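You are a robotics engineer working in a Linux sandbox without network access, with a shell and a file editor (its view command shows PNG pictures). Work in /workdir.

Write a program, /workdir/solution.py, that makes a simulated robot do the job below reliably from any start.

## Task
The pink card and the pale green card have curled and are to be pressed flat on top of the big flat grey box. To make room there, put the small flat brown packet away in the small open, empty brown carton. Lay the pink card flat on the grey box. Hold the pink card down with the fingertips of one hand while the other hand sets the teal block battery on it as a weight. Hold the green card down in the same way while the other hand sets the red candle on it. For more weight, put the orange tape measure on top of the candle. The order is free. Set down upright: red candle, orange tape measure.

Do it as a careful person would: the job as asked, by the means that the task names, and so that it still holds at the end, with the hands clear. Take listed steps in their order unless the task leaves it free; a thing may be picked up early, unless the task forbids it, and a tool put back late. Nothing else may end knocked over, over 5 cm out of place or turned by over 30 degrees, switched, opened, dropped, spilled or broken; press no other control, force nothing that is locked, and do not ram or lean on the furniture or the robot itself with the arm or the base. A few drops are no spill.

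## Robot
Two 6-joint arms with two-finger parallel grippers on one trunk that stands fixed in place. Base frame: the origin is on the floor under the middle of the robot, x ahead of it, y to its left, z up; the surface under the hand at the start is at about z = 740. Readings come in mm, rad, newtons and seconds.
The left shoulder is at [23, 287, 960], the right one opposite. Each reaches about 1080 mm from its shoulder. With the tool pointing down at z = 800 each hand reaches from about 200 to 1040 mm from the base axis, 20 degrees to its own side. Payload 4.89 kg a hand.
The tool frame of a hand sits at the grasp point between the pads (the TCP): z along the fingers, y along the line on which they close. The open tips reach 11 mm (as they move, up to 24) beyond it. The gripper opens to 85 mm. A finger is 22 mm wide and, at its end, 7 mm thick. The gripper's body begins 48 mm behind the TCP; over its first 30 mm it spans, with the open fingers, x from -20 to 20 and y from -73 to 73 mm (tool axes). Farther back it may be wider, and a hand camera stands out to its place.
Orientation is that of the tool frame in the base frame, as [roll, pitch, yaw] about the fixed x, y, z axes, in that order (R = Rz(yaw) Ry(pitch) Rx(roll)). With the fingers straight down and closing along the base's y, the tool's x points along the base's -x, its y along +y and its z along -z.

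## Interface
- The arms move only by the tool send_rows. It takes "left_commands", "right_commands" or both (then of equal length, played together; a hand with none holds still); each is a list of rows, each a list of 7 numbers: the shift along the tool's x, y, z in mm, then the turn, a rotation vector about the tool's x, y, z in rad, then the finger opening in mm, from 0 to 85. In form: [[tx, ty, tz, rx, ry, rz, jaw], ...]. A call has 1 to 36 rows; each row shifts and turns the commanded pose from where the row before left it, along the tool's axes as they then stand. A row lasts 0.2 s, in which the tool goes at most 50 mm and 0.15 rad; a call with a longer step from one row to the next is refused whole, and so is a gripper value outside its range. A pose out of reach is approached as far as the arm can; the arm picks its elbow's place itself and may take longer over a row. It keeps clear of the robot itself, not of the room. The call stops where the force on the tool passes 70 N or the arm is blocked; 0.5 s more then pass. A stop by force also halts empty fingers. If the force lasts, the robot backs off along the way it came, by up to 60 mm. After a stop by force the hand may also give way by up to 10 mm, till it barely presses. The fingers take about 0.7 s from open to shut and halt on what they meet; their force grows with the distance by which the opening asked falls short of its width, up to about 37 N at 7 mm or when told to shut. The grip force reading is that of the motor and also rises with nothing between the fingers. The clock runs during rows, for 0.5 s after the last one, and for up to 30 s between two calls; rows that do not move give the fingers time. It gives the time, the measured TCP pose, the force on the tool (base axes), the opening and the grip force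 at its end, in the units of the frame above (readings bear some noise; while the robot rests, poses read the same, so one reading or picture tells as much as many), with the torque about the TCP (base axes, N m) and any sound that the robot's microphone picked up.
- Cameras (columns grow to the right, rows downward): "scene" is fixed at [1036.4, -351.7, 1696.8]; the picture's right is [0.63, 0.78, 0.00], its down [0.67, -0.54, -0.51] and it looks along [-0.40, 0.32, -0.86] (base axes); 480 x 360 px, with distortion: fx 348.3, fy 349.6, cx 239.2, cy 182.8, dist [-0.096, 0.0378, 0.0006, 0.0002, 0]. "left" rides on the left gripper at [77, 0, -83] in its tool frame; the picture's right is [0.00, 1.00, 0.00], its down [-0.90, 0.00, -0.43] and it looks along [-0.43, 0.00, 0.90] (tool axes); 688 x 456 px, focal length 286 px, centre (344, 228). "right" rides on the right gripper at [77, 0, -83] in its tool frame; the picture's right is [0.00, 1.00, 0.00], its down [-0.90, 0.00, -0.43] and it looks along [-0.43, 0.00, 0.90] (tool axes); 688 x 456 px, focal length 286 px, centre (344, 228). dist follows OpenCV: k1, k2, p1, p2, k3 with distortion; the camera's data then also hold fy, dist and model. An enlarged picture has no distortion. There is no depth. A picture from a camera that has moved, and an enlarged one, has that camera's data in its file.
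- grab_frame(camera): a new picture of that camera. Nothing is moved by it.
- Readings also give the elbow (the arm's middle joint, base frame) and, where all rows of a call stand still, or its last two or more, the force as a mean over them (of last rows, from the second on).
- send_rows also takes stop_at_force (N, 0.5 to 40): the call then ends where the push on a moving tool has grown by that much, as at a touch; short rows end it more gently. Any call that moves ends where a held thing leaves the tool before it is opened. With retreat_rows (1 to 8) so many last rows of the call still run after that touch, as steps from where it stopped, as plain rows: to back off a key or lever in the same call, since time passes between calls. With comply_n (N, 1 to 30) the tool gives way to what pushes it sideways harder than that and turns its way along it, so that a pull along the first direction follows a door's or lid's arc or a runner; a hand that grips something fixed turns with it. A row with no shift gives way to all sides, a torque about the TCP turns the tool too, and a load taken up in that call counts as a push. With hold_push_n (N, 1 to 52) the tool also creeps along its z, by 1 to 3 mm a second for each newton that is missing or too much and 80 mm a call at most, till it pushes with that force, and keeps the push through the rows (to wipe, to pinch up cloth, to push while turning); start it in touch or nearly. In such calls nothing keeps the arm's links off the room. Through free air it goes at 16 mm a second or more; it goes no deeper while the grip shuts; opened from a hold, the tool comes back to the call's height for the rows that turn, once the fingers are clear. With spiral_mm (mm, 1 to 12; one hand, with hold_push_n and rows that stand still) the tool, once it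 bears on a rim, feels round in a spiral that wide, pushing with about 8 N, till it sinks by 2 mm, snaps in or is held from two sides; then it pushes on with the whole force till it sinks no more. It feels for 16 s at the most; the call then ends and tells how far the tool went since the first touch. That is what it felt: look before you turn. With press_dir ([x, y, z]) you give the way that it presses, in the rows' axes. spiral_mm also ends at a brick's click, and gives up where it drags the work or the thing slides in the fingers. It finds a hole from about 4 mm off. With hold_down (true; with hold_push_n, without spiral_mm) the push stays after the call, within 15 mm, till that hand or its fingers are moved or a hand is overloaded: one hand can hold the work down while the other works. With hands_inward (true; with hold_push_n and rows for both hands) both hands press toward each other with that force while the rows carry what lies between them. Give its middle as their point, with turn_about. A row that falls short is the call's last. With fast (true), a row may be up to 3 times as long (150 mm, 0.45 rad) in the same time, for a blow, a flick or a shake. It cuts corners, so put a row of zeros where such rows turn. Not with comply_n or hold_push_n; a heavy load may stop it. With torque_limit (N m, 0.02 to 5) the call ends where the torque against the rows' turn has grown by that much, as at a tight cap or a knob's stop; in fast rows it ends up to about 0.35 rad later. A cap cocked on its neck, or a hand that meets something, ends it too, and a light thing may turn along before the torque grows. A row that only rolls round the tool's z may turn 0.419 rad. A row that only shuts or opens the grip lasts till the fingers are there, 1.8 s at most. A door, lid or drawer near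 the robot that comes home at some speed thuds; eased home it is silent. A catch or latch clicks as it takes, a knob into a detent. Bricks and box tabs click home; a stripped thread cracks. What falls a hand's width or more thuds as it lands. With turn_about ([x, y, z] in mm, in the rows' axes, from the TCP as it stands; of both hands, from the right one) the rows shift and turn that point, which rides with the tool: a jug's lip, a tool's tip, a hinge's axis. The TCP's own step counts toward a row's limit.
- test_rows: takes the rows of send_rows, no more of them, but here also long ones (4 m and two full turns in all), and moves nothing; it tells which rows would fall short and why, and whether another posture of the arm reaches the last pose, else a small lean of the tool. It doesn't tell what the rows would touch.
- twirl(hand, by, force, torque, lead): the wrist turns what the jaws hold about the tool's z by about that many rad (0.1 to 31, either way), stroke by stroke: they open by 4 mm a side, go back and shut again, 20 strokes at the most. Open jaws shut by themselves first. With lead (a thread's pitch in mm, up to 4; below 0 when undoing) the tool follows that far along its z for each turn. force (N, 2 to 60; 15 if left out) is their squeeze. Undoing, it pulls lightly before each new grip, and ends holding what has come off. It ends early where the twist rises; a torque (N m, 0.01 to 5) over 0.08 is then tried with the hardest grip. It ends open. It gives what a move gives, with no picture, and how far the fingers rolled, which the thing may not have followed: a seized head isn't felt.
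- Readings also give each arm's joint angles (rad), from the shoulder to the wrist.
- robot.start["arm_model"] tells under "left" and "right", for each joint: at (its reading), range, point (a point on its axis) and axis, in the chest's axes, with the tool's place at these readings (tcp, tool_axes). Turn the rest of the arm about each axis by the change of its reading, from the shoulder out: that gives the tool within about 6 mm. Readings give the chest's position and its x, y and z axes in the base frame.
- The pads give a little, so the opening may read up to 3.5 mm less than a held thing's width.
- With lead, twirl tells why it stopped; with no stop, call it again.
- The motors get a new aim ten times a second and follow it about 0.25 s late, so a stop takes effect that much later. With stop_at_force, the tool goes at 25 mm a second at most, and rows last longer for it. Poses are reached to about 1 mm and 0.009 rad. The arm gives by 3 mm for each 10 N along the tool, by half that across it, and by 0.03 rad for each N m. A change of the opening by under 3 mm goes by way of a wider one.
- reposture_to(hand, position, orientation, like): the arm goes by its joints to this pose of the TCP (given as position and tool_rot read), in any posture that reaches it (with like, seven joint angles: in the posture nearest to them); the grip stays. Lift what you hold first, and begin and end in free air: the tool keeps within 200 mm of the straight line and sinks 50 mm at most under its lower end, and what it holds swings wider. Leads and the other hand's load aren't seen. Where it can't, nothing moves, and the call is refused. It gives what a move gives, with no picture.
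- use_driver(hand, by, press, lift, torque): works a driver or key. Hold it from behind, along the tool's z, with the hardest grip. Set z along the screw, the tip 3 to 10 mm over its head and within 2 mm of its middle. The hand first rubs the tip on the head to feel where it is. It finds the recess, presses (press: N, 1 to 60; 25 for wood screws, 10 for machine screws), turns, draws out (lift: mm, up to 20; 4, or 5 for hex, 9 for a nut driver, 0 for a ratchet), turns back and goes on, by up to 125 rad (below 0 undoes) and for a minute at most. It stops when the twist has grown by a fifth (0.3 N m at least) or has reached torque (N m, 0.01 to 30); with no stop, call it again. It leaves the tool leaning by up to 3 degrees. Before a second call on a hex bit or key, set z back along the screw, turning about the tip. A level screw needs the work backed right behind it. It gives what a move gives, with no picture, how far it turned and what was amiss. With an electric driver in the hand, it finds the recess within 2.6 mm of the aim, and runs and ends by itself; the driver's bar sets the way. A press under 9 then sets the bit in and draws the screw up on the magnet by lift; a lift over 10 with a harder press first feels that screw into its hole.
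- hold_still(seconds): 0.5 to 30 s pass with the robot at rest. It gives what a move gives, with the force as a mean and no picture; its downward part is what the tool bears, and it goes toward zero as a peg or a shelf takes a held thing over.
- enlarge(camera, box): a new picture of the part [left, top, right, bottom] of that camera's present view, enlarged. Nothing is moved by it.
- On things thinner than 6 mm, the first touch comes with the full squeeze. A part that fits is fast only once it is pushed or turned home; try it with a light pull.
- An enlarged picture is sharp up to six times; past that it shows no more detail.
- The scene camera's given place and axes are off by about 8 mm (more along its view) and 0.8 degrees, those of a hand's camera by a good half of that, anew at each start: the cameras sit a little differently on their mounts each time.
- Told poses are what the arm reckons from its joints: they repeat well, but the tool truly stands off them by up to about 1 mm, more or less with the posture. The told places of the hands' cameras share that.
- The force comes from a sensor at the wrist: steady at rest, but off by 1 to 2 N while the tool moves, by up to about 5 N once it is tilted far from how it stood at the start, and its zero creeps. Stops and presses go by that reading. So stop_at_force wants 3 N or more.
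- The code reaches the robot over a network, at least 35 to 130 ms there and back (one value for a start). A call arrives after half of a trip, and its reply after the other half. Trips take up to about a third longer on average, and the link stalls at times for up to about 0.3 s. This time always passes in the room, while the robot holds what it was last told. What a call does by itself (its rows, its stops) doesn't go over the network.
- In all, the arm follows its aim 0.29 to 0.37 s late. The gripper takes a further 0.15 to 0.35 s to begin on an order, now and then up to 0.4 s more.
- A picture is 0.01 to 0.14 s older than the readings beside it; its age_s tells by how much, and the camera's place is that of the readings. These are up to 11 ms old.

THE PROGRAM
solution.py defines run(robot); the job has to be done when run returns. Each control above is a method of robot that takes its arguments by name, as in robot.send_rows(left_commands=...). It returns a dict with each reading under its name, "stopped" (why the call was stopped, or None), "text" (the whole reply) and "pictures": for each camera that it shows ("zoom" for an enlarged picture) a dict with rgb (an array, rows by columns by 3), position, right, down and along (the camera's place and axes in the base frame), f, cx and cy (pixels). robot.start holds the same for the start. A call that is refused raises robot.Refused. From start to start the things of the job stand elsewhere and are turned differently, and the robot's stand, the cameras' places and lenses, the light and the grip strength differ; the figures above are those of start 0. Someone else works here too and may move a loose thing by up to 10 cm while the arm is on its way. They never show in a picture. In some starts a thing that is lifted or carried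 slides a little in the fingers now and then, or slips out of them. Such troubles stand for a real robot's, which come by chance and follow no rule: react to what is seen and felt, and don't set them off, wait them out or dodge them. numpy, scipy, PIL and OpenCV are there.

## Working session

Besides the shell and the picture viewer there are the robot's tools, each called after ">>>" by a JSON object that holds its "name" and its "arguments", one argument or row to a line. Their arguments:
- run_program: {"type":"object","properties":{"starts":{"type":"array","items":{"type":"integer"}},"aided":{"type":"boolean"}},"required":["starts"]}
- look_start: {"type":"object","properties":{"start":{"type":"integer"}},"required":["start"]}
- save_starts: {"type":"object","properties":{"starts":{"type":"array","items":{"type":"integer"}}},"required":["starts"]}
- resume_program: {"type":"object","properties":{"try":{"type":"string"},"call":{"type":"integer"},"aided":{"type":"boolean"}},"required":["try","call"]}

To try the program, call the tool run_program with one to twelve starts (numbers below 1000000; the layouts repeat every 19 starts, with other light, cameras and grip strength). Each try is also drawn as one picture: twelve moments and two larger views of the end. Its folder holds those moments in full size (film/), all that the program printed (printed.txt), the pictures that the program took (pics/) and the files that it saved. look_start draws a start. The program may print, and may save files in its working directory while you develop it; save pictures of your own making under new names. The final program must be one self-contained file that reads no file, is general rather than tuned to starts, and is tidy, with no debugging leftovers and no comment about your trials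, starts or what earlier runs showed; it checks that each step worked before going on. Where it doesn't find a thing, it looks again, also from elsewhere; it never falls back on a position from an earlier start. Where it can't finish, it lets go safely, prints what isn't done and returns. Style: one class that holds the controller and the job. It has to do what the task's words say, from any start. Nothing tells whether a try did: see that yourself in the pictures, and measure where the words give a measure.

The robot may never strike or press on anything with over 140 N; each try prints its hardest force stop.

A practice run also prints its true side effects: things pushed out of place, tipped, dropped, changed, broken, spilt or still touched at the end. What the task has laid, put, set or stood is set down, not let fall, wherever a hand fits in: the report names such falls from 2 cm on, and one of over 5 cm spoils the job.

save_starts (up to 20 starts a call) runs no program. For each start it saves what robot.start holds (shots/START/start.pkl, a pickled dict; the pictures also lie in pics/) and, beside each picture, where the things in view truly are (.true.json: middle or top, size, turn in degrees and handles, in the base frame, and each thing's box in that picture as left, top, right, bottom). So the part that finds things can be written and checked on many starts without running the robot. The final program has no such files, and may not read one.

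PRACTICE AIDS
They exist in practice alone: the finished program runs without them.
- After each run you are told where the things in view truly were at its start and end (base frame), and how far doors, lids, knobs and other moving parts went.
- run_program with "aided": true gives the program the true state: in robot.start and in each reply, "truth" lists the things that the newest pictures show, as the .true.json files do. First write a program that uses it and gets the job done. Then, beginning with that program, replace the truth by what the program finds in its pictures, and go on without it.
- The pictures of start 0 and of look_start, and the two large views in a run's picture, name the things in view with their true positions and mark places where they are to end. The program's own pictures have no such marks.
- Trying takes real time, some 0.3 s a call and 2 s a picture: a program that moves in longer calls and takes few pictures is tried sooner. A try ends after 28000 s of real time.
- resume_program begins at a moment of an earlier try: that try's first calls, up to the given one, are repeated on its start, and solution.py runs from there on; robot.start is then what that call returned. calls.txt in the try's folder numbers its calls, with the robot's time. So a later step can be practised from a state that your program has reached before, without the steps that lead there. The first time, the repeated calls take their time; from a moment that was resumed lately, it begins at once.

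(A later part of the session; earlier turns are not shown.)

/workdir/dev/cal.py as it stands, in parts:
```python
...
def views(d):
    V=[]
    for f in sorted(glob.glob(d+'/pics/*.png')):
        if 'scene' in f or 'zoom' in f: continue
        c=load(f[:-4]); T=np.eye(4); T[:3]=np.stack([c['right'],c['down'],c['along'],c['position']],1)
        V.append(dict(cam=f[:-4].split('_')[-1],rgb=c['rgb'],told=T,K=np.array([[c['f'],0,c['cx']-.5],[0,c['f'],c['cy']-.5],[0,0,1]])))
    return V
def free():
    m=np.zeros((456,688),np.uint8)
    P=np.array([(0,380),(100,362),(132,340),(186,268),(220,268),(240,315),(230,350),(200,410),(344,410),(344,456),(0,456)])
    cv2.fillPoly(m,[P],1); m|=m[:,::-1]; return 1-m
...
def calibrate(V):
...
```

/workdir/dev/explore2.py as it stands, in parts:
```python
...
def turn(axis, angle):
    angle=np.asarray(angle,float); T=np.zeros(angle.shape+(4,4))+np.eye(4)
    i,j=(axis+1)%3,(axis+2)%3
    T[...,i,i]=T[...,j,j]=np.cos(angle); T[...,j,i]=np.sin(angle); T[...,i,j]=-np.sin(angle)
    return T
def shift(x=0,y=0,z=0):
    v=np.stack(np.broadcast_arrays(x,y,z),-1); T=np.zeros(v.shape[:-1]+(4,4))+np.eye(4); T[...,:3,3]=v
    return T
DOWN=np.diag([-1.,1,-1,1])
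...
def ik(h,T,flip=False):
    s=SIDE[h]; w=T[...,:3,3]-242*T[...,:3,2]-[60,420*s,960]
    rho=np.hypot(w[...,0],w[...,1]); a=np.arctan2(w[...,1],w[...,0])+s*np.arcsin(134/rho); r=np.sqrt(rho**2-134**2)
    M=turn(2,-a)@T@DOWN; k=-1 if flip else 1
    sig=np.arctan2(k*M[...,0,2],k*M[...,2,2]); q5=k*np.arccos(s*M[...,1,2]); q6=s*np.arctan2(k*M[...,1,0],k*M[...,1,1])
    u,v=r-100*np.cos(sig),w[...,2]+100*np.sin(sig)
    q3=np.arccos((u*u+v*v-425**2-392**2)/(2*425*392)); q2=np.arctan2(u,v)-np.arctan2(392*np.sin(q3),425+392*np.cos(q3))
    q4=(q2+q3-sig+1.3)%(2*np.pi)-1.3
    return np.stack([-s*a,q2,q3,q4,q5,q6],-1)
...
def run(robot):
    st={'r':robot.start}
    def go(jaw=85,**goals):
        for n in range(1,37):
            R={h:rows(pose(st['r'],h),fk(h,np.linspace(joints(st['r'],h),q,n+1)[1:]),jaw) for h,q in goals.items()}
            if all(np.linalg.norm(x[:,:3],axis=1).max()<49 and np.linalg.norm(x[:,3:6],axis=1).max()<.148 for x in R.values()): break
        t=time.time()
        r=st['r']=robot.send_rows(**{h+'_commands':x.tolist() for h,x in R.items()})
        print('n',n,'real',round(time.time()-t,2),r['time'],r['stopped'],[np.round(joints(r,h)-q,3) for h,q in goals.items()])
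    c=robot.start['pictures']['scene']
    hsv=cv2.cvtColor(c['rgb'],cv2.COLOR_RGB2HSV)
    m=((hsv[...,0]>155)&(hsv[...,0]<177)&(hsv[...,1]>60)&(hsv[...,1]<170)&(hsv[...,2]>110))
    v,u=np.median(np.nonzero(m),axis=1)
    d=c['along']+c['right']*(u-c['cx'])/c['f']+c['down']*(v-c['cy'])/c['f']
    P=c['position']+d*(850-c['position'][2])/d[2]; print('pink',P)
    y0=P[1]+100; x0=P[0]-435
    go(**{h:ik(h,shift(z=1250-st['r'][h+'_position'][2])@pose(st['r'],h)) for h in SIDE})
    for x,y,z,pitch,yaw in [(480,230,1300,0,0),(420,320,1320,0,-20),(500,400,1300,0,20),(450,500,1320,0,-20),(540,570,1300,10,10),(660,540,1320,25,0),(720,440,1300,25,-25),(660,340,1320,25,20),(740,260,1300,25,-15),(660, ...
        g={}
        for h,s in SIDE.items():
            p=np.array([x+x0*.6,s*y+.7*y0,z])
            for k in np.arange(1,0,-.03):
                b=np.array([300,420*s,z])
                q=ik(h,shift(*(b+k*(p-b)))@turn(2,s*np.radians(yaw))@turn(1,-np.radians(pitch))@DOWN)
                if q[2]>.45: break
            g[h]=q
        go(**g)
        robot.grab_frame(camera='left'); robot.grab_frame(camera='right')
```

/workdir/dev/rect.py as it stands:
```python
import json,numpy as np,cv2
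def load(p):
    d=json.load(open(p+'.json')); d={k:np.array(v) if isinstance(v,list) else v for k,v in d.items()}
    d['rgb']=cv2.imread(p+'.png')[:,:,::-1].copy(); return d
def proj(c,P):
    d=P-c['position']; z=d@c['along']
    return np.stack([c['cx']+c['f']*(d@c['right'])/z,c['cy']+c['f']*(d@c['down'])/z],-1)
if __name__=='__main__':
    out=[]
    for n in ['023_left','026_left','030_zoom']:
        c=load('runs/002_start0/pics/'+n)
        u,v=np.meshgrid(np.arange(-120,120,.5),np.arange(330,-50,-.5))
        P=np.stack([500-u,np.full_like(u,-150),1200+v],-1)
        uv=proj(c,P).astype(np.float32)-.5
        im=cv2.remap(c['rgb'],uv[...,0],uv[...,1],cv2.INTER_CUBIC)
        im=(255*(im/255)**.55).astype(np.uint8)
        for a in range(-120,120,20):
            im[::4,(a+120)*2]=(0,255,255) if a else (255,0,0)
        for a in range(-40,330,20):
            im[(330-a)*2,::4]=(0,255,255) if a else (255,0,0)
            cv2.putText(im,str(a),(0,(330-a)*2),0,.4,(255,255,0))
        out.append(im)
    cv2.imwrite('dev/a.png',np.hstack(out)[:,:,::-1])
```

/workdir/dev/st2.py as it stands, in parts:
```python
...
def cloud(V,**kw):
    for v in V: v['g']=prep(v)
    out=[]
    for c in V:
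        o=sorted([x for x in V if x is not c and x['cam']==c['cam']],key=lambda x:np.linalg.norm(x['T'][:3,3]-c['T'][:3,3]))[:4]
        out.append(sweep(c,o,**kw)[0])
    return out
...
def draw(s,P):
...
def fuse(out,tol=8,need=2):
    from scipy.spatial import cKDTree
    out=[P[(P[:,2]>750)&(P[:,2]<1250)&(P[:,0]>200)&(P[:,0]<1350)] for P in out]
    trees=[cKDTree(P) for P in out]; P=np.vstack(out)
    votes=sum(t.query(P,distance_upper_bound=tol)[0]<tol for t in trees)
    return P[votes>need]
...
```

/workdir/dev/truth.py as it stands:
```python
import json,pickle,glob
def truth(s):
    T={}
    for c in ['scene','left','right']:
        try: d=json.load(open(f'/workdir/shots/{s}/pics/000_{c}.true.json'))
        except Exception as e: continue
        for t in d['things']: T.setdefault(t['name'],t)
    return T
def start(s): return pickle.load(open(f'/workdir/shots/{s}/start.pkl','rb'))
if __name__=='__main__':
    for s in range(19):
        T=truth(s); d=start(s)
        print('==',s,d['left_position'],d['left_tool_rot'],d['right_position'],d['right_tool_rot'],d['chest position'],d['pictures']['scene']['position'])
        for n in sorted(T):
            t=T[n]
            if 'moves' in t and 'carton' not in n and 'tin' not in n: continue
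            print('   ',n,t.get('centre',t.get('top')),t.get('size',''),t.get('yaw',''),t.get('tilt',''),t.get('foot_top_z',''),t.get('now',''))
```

View /workdir/dev/b.png

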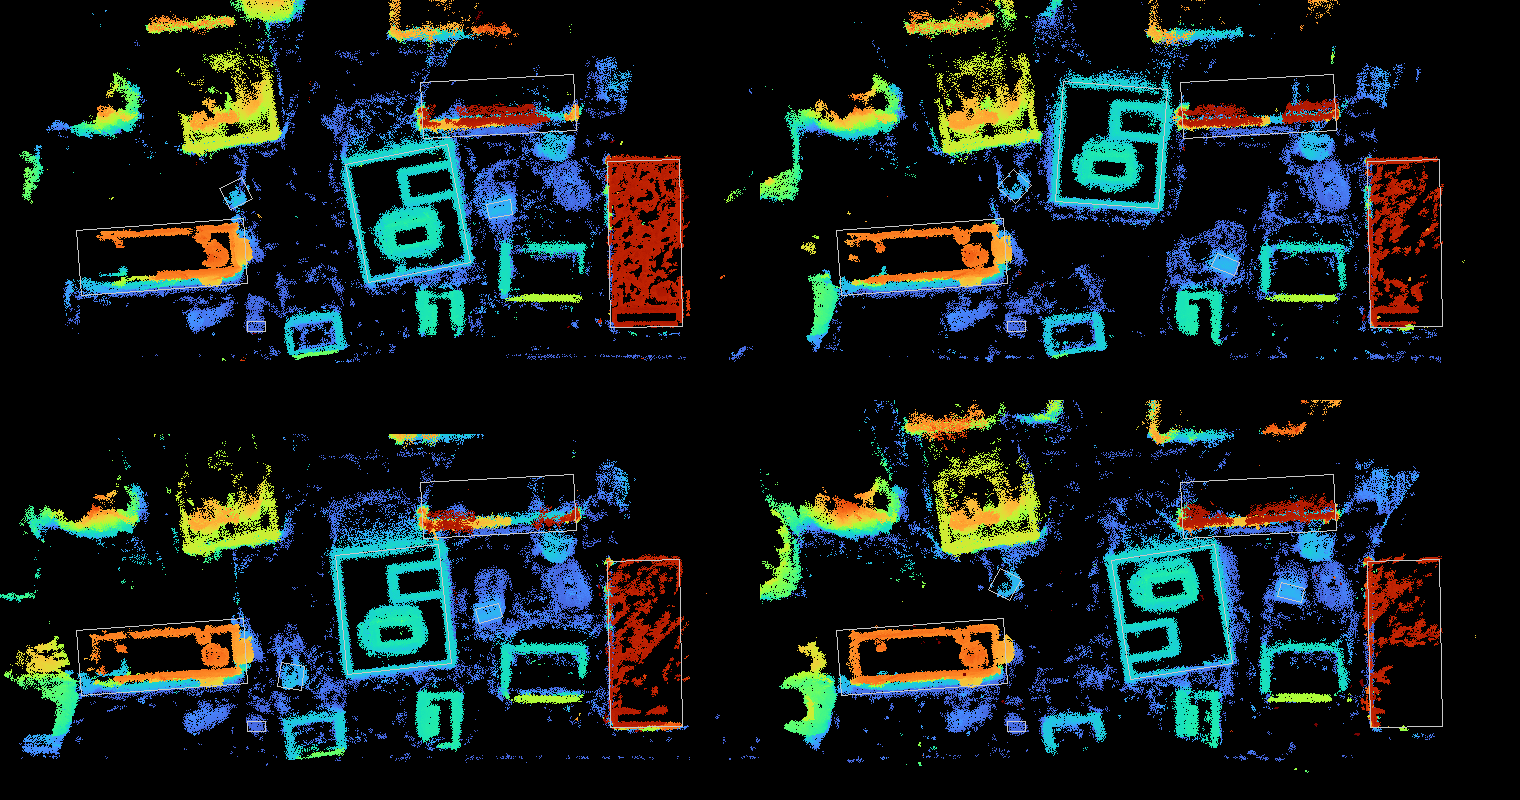

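```bash
cd /workdir; cat > dev/col.py <<'E'
from cal import *
from truth import truth,start
def balance(rgb):
    f=rgb.astype(np.float32); s=f[::4,::4].reshape(-1,3)
    g=s[(s.max(1)-s.min(1)<.28*s.max(1))&(s.max(1)>70)&(s.max(1)<245)]
    m=np.median(g/g.mean(1,keepdims=True),0); return f/m/255,m,np.median(g)
def proj(c,P):
    d=P-c['position']; z=d@c['along']; x=d@c['right']/z;y=d@c['down']/z
    k=1
    if 'dist' in c: r=x*x+y*y; k=1+c['dist'][0]*r+c['dist'][1]*r*r
    return np.stack([c['cx']+c['f']*x*k,c['cy']+c['f']*y*k],-1)
if __name__=='__main__':
  R={}
  for s in range(19):
    T=truth(s); d=start(s)
    for cam,c in d['pictures'].items():
        f,m,g=balance(c['rgb']); hsv=cv2.cvtColor(cv2.GaussianBlur(f,(0,0),1),cv2.COLOR_RGB2HSV)
        R.setdefault('wb',[]).append([m[0]*100,m[2],g/255,0])
        for n,dz in [('flat packet',9),('index card',0),('green index card',0),('red pillar candle',25),('orange tape measure',30),('teal nine volt battery',8),('box of napkin rings',45),('small brown carton left flap',0),('small brown carton inside',60)]:
            if n not in T: continue
            P=np.array(T[n].get('centre',T[n].get('top')))+[0,0,dz]
            u,v=proj(c,P).astype(int)
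            if not(5<u<f.shape[1]-5 and 5<v<f.shape[0]-5): continue
            if cam!='scene' and not free()[v,u]: continue
            x=np.median(hsv[v-2:v+3,u-2:u+3].reshape(-1,3),0)
            if x[0]>300: x[0]-=360
            R.setdefault(n,[]).append([*x,x[2]*255/g])
  for n,x in R.items():
    x=np.array(x); print(n,len(x)); 
    for i,l in enumerate('HSVR'): print('   ',l,np.percentile(x[:,i],[0,5,15,50,85,95,100]))
E
cd dev; python3 col.py
```

```text
wb 57
    H [103.23 104.72 106.41 109.02 111.34 112.23 113.87]
    S [0.86 0.87 0.87 0.89 0.91 0.94 0.95]
    V [0.36 0.4  0.44 0.47 0.52 0.54 0.58]
    R [0. 0. 0. 0. 0. 0. 0.]
flat packet 48
    H [27.99 28.12 28.38 28.98 29.94 31.   31.95]
    S [0.33 0.36 0.37 0.38 0.4  0.41 0.41]
    V [0.41 0.43 0.46 0.52 0.57 0.64 0.71]
    R [0.9  0.97 1.   1.1  1.23 1.29 1.32]
index card 41
    H [-44.96 -44.26 -40.07 -35.19 -32.62 -30.44 258.86]
    S [0.07 0.24 0.26 0.3  0.33 0.34 0.36]
    V [0.63 0.65 0.69 0.76 0.82 0.85 0.88]
    R [1.16 1.3  1.48 1.6  1.7  1.8  1.86]
green index card 53
    H [143.71 147.71 154.72 163.85 170.22 175.14 179.39]
    S [0.1  0.1  0.11 0.11 0.12 0.12 0.13]
    V [0.42 0.46 0.48 0.55 0.63 0.68 0.82]
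    R [0.91 0.96 1.06 1.19 1.34 1.43 1.47]
red pillar candle 43
    H [-9.8  -6.49 -2.77 -0.52  1.15  2.91 10.26]
    S [0.4  0.43 0.56 0.69 0.73 0.75 0.75]
    V [0.27 0.35 0.41 0.49 0.59 0.63 0.64]
    R [0.68 0.8  0.9  1.08 1.23 1.31 1.34]
orange tape measure 50
    H [25.37 26.69 28.99 31.44 32.62 32.87 34.03]
    S [0.05 0.37 0.56 0.73 0.77 0.79 0.81]
    V [0.09 0.25 0.42 0.52 0.61 0.65 0.76]
    R [0.22 0.5  0.89 1.09 1.29 1.34 1.52]
teal nine volt battery 34
    H [184.19 186.56 189.33 191.44 194.23 208.36 211.83]
    S [0.04 0.06 0.21 0.38 0.44 0.46 0.48]
    V [0.19 0.21 0.32 0.5  0.62 0.71 0.75]
    R [0.4  0.44 0.68 1.07 1.27 1.38 1.52]
box of napkin rings 48
    H [-49.97 -23.91  25.38  38.79 168.04 233.   254.38]
    S [0.   0.01 0.01 0.02 0.04 0.08 0.37]
    V [0.16 0.24 0.3  0.34 0.39 0.46 0.54]
    R [0.33 0.55 0.63 0.75 0.86 0.92 0.97]
small brown carton left flap 33
    H [27.69 28.19 29.7  31.51 32.2  32.87 33.69]
    S [0.2  0.33 0.39 0.68 0.73 0.75 0.78]
    V [0.03 0.1  0.11 0.13 0.3  0.5  0.58]
    R [0.06 0.22 0.23 0.27 0.65 0.96 1.06]
small brown carton inside 34
    H [ 19.58  21.67  23.51  29.02  30.19  31.04 218.17]
    S [0.06 0.66 0.69 0.75 0.8  0.89 0.91]
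    V [0.03 0.05 0.06 0.11 0.13 0.15 0.18]
    R [0.07 0.1  0.13 0.23 0.28 0.29 0.32]
```

```bash
cd /workdir; python3 - <<'E'
s=open('dev/explore2.py').read()
a=s.index("    for x,y,z,pitch,yaw in ["); b=s.index("\n",a)
s=s[:a]+"    for x,y,z,pitch,yaw in [(450,220,1290,-15,0),(360,290,1320,-10,-20),(460,370,1290,-15,15),(380,460,1320,-5,-10),(480,550,1300,-5,10),(590,540,1320,15,0),(710,470,1300,25,-20),(620,380,1320,20,10),(740,290,1300,25,-10),(620,210,1300,10,-25)]:"+s[b:]
s+='''
    if P[0]<600: return
    def to(x,y,z,pitch,yaw):
        go(right=ik('right',shift(x,y,z)@turn(2,np.radians(yaw))@turn(1,-np.radians(pitch))@DOWN))
        robot.grab_frame(camera='right')
    go(left=ik('left',shift(400,520,1280)@DOWN))
    to(620,-100,1100,0,0)
    to(600,-100,930,0,0)
    to(500,-100,930,55,0)
    to(520,-100,890,65,0)
    robot.enlarge(camera='right',box=[200,100,490,290])
    to(540,-190,930,50,45)
    robot.enlarge(camera='right',box=[200,100,490,290])
    to(700,-200,1050,10,0)
    to(880,-221,880,20,0)
    to(880,-221,1000,20,0)
    to(745,200,1000,15,50)
    to(730,250,900,15,50)
'''
open('solution.py','w').write(s.replace("print('n',n,","0 and print('n',n,").replace("q3=np.arccos(","np.seterr(all='ignore'); q3=np.arccos("))
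import sys; sys.path.insert(0,'dev')
from explore2 import *
np.set_printoptions(precision=2,suppress=True)
for x,y,z,pitch,yaw in [(620,-100,1100,0,0),(600,-100,930,0,0),(500,-100,930,55,0),(520,-100,890,65,0),(540,-190,930,50,45),(700,-200,1050,10,0),(880,-221,880,20,0),(745,200,1000,15,50),(730,250,900,15,50)]:
    print(ik('right',shift(x,y,z)@turn(2,np.radians(yaw))@turn(1,-np.radians(pitch))@DOWN))
E
```

```text
[0.31 0.33 1.29 1.62 1.57 0.31]
[0.32 0.4  1.65 2.05 1.57 0.32]
[0.58 0.39 2.35 3.61 2.04 0.36]
[0.58 0.67 2.31 4.04 2.09 0.27]
[-0.1   0.2   2.48  3.33  0.93 -0.67]
[0.14 0.34 1.46 1.97 1.6  0.14]
[0.09 0.81 1.23 2.39 1.6  0.08]
[ 0.57  1.03  0.47  1.75  1.49 -0.29]
[ 0.63  1.15  0.49  1.89  1.51 -0.24]
```

>>> {"name": "run_program", "arguments": {
  "starts": [13,1,16]
}}

```text
start 13: the program ran to its end; ended at 49 s after 54 calls; force stops 0; side effects: none; picture: runs/004_start13/film.png
truly, at the start (base frame, mm): flat packet middle [852.0, 11.0, 839.0], turned -84.0 degrees; index card middle [635.0, -100.0, 852.0], turned 0.0 degrees; box of napkin rings middle [912.0, 18.0, 785.0], turned 6.0 degrees; teal nine volt battery middle [620.0, 360.0, 748.0], turned -90.0 degrees; green index card middle [982.0, -45.0, 830.0], turned -84.0 degrees; red pillar candle middle [745.0, 273.0, 775.0], turned -8.0 degrees; orange tape measure middle [903.0, -221.0, 774.0], turned -164.0 degrees; small white box front flap middle [550.0, 209.0, 864.0], turned to 92.0 degrees (shut 0.0, open 150.0); small brown carton left flap middle [696.0, -360.0, 885.0], turned to 100.1 degrees (shut 0.0, open 150.0); recipe tin lid middle [645.0, -100.0, 843.0], turned to -0.0 degrees (shut 0.0, open 100.0); small white box middle [595.0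, 215.0, 782.0], turned -82.0 degrees; sewing machine winder spindle middle [790.0, 454.0, 1046.0], turned to -0.0 degrees (shut 0.0, open 360.0); sewing machine bobbin winder middle [790.0, 462.0, 1043.0], slid to 0.0 (shut 0.0, open 12.0); sewing machine hand wheel middle [815.0, 391.0, 980.0], turned to -0.0 degrees (shut 0.0, open 360.0); recipe tin middle [650.0, -100.0, 790.0], turned -90.0 degrees; computer tower power button middle [617.0, -616.0, 920.0], slid to -0.0 (shut 0.0, open 3.0)
truly, at the end (base frame, mm): flat packet middle [852.0, 11.0, 839.0], turned -84.0 degrees; small brown carton inside top [760.0, -360.0, 744.0], turned 0.0 degrees; index card middle [635.0, -100.0, 852.0], turned 0.0 degrees; box of napkin rings middle [912.0, 18.0, 785.0], turned 6.0 degrees; teal nine volt battery middle [620.0, 360.0, 748.0], turned -90.0 degrees; green index card middle [982.0, -45.0, 830.0], turned -84.0 degrees; red pillar candle middle [745.0, 273.0, 775.0], turned -8.0 degrees; orange tape measure middle [903.0, -221.0, 774.0], turned -164.0 degrees; sewing machine power switch middle [772.0, 395.0, 825.0], slid to 0.0 (shut 0.0, open 14.0); sewing machine hand wheel middle [815.0, 391.0, 980.0], turned to -0.0 degrees (shut 0.0, open 360.0); sewing machine reverse button middle [747.0, 431.0, 875.0], slid to -0.0 (shut 0.0, open 3.0); small white box front flap middle [550.0, 209.0, 864.0], turned to 92.0 degrees (shut 0.0, open 150.0); small white box middle [595.0, 215.0, 782.0], turned -82.0 degrees; sewing machine start and stop button middle [744.0, 476.0, 875.0], slid to -0.0 (shut 0.0, open 3.0); sewing machine stitch dial middle [737.0, 473.0, 980.0], turned to 0.0 degrees (shut 0.0, open 144.0); sewing machine winder spindle middle [790.0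, 454.0, 1046.0], turned to -0.0 degrees (shut 0.0, open 360.0)
truly, parts that move: small white box front flap turns from 0 (shut) to 150 (open) degrees: 92 at the start, 92 to 92 on the way, 92 at the end; small brown carton left flap turns from 0 (shut) to 150 (open) degrees: 100.1 at the start, 100.1 to 100.1 on the way, 100.1 at the end; recipe tin lid turns from 0 (shut) to 100 (open) degrees: -0 at the start, -0 to -0 on the way, -0 at the end; sewing machine winder spindle turns from 0 (shut) to 360 (open) degrees: -0 at the start, -0 to -0 on the way, -0 at the end; sewing machine bobbin winder slides from 0 (shut) to 12 (open) mm: 0 at the start, 0 to 0 on the way, 0 at the end; sewing machine hand wheel turns from 0 (shut) to 360 (open) degrees: -0 at the start, -0 to -0 on the way, -0 at the end; computer tower power button slides from 0 (shut) to 3 (open) mm: -0 at the start, -0 to -0 on the way, -0 at the end; sewing machine stitch dial turns from 0 (shut) to 144 (open) degrees: 0 at the start, 0 to 0 on the way, 0 at the end
pink [ 630.61050329 -104.61294245  850.        ]

start 1: the program ran to its end; ended at 23 s after 31 calls; force stops 0; side effects: none; picture: runs/004_start1/film.png
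truly, at the start (base frame, mm): flat packet middle [624.0, -90.0, 839.0], turned 3.0 degrees; small brown carton inside top [510.0, -410.0, 744.0], turned 0.0 degrees; index card middle [385.0, -150.0, 852.0], turned 0.0 degrees; box of napkin rings middle [621.0, -30.0, 785.0], turned 93.0 degrees; teal nine volt battery middle [373.0, 322.0, 748.0], turned -176.0 degrees; green index card middle [688.0, 35.0, 830.0], turned 3.0 degrees; red pillar candle middle [402.0, 18.0, 775.0], turned -39.0 degrees; orange tape measure middle [645.0, -326.0, 774.0], turned 150.0 degrees; small brown carton left flap middle [446.0, -410.0, 885.0], turned to 100.1 degrees (shut 0.0, open 150.0); sewing machine hand wheel middle [565.0, 341.0, 980.0], turned to -0.0 degrees (shut 0.0, open 360.0); sewing machine winder spindle middle [540.0, 404.0, 1046.0], turned to -0.0 degrees (shut 0.0, open 360.0); sewing machine bobbin winder middle [540.0, 412.0, 1043.0], slid to 0.0 (shut 0.0, open 12.0); small brown carton middle [510.0, -410.0, 790.0], turned 0.0 degrees; sewing machine stitch dial middle [487.0, 423.0, 980.0], turned to 0.0 degrees (shut 0.0, open 144.0); recipe tin lid middle [395.0, -150.0, 843.0], turned to -0.0 degrees (shut 0.0, open 100.0); sewing machine reverse button middle [497.0, 381.0, 875.0], slid to -0.0 (shut 0.0, open 3.0)
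truly, at the end (base frame, mm): flat packet middle [624.0, -90.0, 839.0], turned 3.0 degrees; index card middle [385.0, -150.0, 852.0], turned 0.0 degrees; box of napkin rings middle [621.0, -30.0, 785.0], turned 93.0 degrees; teal nine volt battery middle [373.0, 322.0, 748.0], turned -176.0 degrees; green index card middle [688.0, 35.0, 830.0], turned 3.0 degrees; red pillar candle middle [402.0, 18.0, 775.0], turned -39.0 degrees; orange tape measure middle [645.0, -326.0, 774.0], turned 150.0 degrees; sewing machine bobbin winder middle [540.0, 412.0, 1043.0], slid to 0.0 (shut 0.0, open 12.0); sewing machine hand wheel middle [565.0, 341.0, 980.0], turned to -0.0 degrees (shut 0.0, open 360.0)
truly, parts that move: small brown carton left flap turns from 0 (shut) to 150 (open) degrees: 100.1 at the start, 100.1 to 100.1 on the way, 100.1 at the end; sewing machine hand wheel turns from 0 (shut) to 360 (open) degrees: -0 at the start, -0 to -0 on the way, -0 at the end; sewing machine winder spindle turns from 0 (shut) to 360 (open) degrees: -0 at the start, -0 to -0 on the way, -0 at the end; sewing machine bobbin winder slides from 0 (shut) to 12 (open) mm: 0 at the start, 0 to 0 on the way, 0 at the end; sewing machine stitch dial turns from 0 (shut) to 144 (open) degrees: 0 at the start, 0 to 0 on the way, 0 at the end; recipe tin lid turns from 0 (shut) to 100 (open) degrees: -0 at the start, -0 to -0 on the way, -0 at the end; sewing machine reverse button slides from 0 (shut) to 3 (open) mm: -0 at the start, -0 to -0 on the way, -0 at the end; small white box front flap turns from 0 (shut) to 150 (open) degrees: 92 at the start, 92 to 92 on the way, 92 at the end
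pink [ 401.63814304 -136.82314231  850.        ]

start 16: the program ran to its end; ended at 21 s after 31 calls; force stops 0; side effects: none; picture: runs/004_start16/film.png
truly, at the start (base frame, mm): flat packet middle [810.0, 52.0, 839.0], turned 87.0 degrees; small brown carton inside top [510.0, -410.0, 744.0], turned 0.0 degrees; index card middle [385.0, -150.0, 852.0], turned 0.0 degrees; box of napkin rings middle [750.0, 55.0, 785.0], turned 177.0 degrees; teal nine volt battery middle [370.0, 310.0, 748.0], turned -90.0 degrees; green index card middle [692.0, 128.0, 830.0], turned 87.0 degrees; red pillar candle middle [632.0, 265.0, 775.0], turned 156.0 degrees; orange tape measure middle [525.0, -167.0, 774.0], turned -84.0 degrees; sewing machine hand wheel middle [565.0, 341.0, 980.0], turned to -0.0 degrees (shut 0.0, open 360.0); sewing machine winder spindle middle [540.0, 404.0, 1046.0], turned to -0.0 degrees (shut 0.0, open 360.0); sewing machine bobbin winder middle [540.0, 412.0, 1043.0], slid to 0.0 (shut 0.0, open 12.0); sewing machine stitch dial middle [487.0, 423.0, 980.0], turned to 0.0 degrees (shut 0.0, open 144.0); monitor middle [920.0, -295.0, 930.0], turned -87.0 degrees; small brown carton left flap middle [446.0, -410.0, 885.0], turned to 100.1 degrees (shut 0.0, open 150.0); sewing machine reverse button middle [497.0, 381.0, 875.0], slid to -0.0 (shut 0.0, open 3.0); sewing machine power switch middle [522.0, 345.0, 825.0], slid to 0.0 (shut 0.0, open 14.0)
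truly, at the end (base frame, mm): flat packet middle [810.0, 52.0, 839.0], turned 87.0 degrees; small brown carton inside top [510.0, -410.0, 744.0], turned 0.0 degrees; index card middle [385.0, -150.0, 852.0], turned 0.0 degrees; box of napkin rings middle [750.0, 55.0, 785.0], turned 177.0 degrees; teal nine volt battery middle [370.0, 310.0, 748.0], turned -90.0 degrees; green index card middle [692.0, 128.0, 830.0], turned 87.0 degrees; red pillar candle middle [632.0, 265.0, 775.0], turned 156.0 degrees; orange tape measure middle [525.0, -167.0, 774.0], turned -84.0 degrees; sewing machine winder spindle middle [540.0, 404.0, 1046.0], turned to -0.0 degrees (shut 0.0, open 360.0); sewing machine bobbin winder middle [540.0, 412.0, 1043.0], slid to 0.0 (shut 0.0, open 12.0); sewing machine hand wheel middle [565.0, 341.0, 980.0], turned to -0.0 degrees (shut 0.0, open 360.0)
truly, parts that move: sewing machine hand wheel turns from 0 (shut) to 360 (open) degrees: -0 at the start, -0 to -0 on the way, -0 at the end; sewing machine winder spindle turns from 0 (shut) to 360 (open) degrees: -0 at the start, -0 to -0 on the way, -0 at the end; sewing machine bobbin winder slides from 0 (shut) to 12 (open) mm: 0 at the start, 0 to 0 on the way, 0 at the end; sewing machine stitch dial turns from 0 (shut) to 144 (open) degrees: 0 at the start, 0 to 0 on the way, 0 at the end; small brown carton left flap turns from 0 (shut) to 150 (open) degrees: 100.1 at the start, 100.1 to 100.1 on the way, 100.1 at the end; sewing machine reverse button slides from 0 (shut) to 3 (open) mm: -0 at the start, -0 to -0 on the way, -0 at the end; sewing machine power switch slides from 0 (shut) to 14 (open) mm: 0 at the start, 0 to 0 on the way, 0 at the end; sewing machine start and stop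 button slides from 0 (shut) to 3 (open) mm: -0 at the start, -0 to -0 on the way, -0 at the end
pink [ 386.46398031 -151.746721    850.        ]
```

```bash
cd /workdir; ls runs/004_start13/pics/*.png | tail -14 | xargs -n1 basename | tr '\n' ' '; python3 -c "
from PIL import Image
import glob
F=sorted(glob.glob('runs/004_start13/pics/*.png'))[23:]
F=[F[i] for i in (1,4,6,8,9,11)]
W=Image.new('RGB',(688*2,456*3))
for i,n in enumerate(F):
    W.paste(Image.open(n),(688*(i%2),456*(i//2)))
W.save('/workdir/dev/a.png'); print(F)"
```

```text
034_left.png 035_right.png 039_right.png 041_right.png 044_right.png 046_right.png 047_zoom.png 049_right.png 050_zoom.png 053_right.png 055_right.png 057_right.png 060_right.png 062_right.png ['runs/004_start13/pics/041_right.png', 'runs/004_start13/pics/047_zoom.png', 'runs/004_start13/pics/050_zoom.png', 'runs/004_start13/pics/055_right.png', 'runs/004_start13/pics/057_right.png', 'runs/004_start13/pics/062_right.png']
```

View /workdir/dev/a.png

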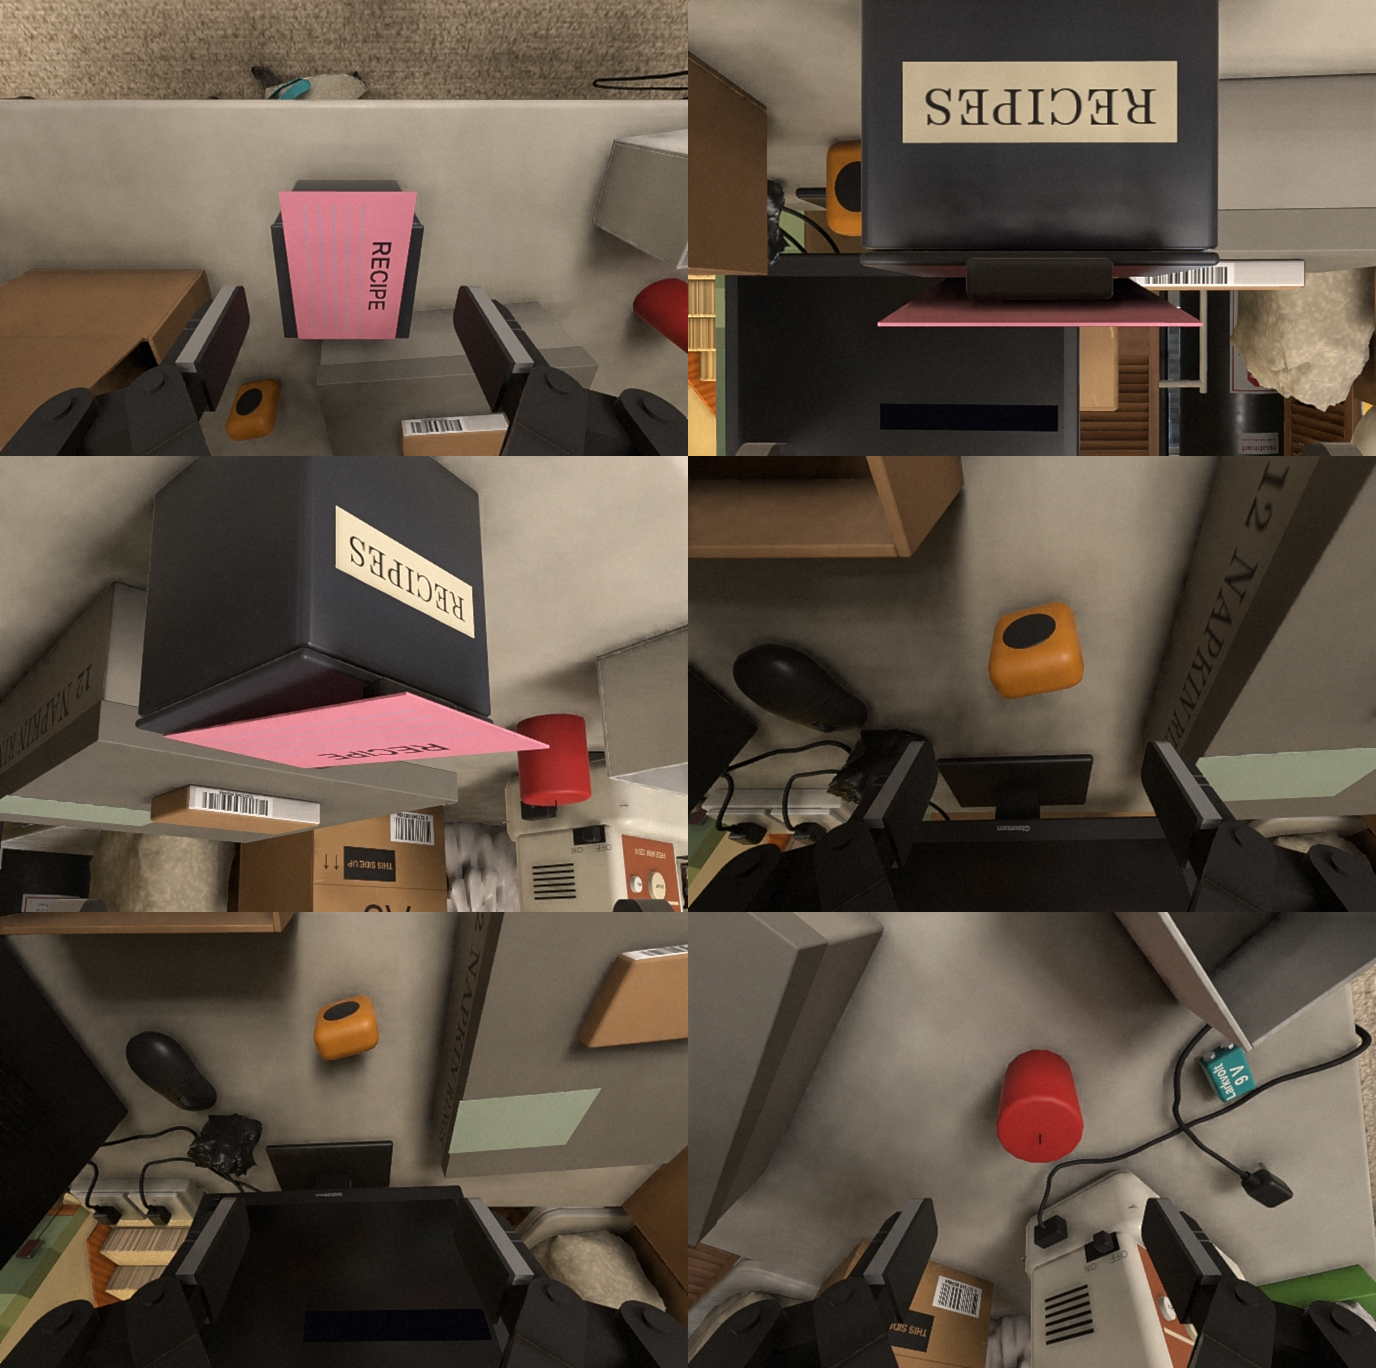

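```bash
cd /workdir
cd dev; cat > st4.py <<'E'
from st2 import *
ims=[]
for s in (1,16,13):
    V=views(f'/workdir/runs/004_start{s}')[2:22]; calibrate(V)
    out=cloud(V,th=.6,un=.06,eps=.01); P=fuse(out,8,2)
    from scipy.spatial import cKDTree
    n=cKDTree(P).query(P,k=[12],distance_upper_bound=15)[0][:,0]; P=P[n<15]
    ims.append(draw(s,P))
    A=np.vstack(out); B=A[(A[:,0]<260)&(A[:,2]>740)&(A[:,2]<830)]
    print(np.histogram(B[:,0],np.arange(100,261,10))[0],np.histogram(B[:,2],np.arange(740,831,10))[0])
    T=truth(s); c=T['small brown carton left flap']['centre']; c=[c[0]+64,c[1]]
    if s==16:
        u,v=np.meshgrid(np.arange(190,-190,-.5),np.arange(100,-100,-.5)); G=np.stack([c[0]+v,c[1]+u,840+0*u],-1); acc=0;w=0
        for x in V:
            d=(G-x['T'][:3,3])@x['T'][:3,:3]@x['K'].T; uv=(d[...,:2]/d[...,2:]).astype(np.float32)
            m=cv2.remap(free(),uv[...,0],uv[...,1],cv2.INTER_NEAREST)[...,None]*(d[...,2:]>0)/d[...,2:]**4
            acc=acc+cv2.remap(x['rgb'],uv[...,0],uv[...,1],cv2.INTER_CUBIC)*m; w=w+m
        o=(255*(acc/w/255)**.6).astype(np.uint8)[:,:,::-1].copy()
        for a,b in ((55,100),(48,93)):
            for k in (-1,1): o[200+k*a*2,::8]=(0,255,0); o[::8,380+k*b*2]=(0,255,0)
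ims.append(o)
cv2.imwrite('/workdir/dev/b.png',np.vstack([np.hstack(ims[:2]),np.hstack(ims[2:])]))
# mast
c=load('/workdir/runs/002_start0/pics/024_scene'); print(c['position'])
E
python3 st4.py
```

```text
4138 3147 0.30184037105058664 0.13859958407430692
4138 3014 0.12935544544489466 0.12935005413758388
[2.68 3.22 4.37] [-0.27  0.27 -0.1 ] [ 1.73  1.99 -4.84] [-0.16 -0.28  0.07]
[ 743  891 1067 1245  906 2270 2236  269    0    4    8    6    5    3    0    2] [1502  360  403  677 1175 2600 2284  842  845]
4133 3164 0.2994928969042371 0.1453471175150299
4133 3037 0.1363178730303564 0.13287210459669652
[-5.92 -7.78  2.06] [-0.06  0.01  0.32] [-0.14 -0.73 -4.54] [-0.35 -0.14 -0.  ]
[ 822  892 1041 1049  913 2846 1181  137    2    7    5    7    5    3    0    5] [ 956  293  516  834 1889 2948 1680  889  662]
4981 4069 0.2920566213554565 0.083751783258571
4981 3936 0.07955423651203056 0.07728413249592683
[ 1.82 -0.27  3.23] [ 0.08  0.   -0.3 ] [-1.93 -2.13  1.2 ] [-0.4  -0.38  0.11]
[0 0 0 0 0 0 0 1 2 2 3 3 0 0 0 0] [0 1 0 2 1 1 2 2 2]
[1036.4 -351.7 1696.8]
```

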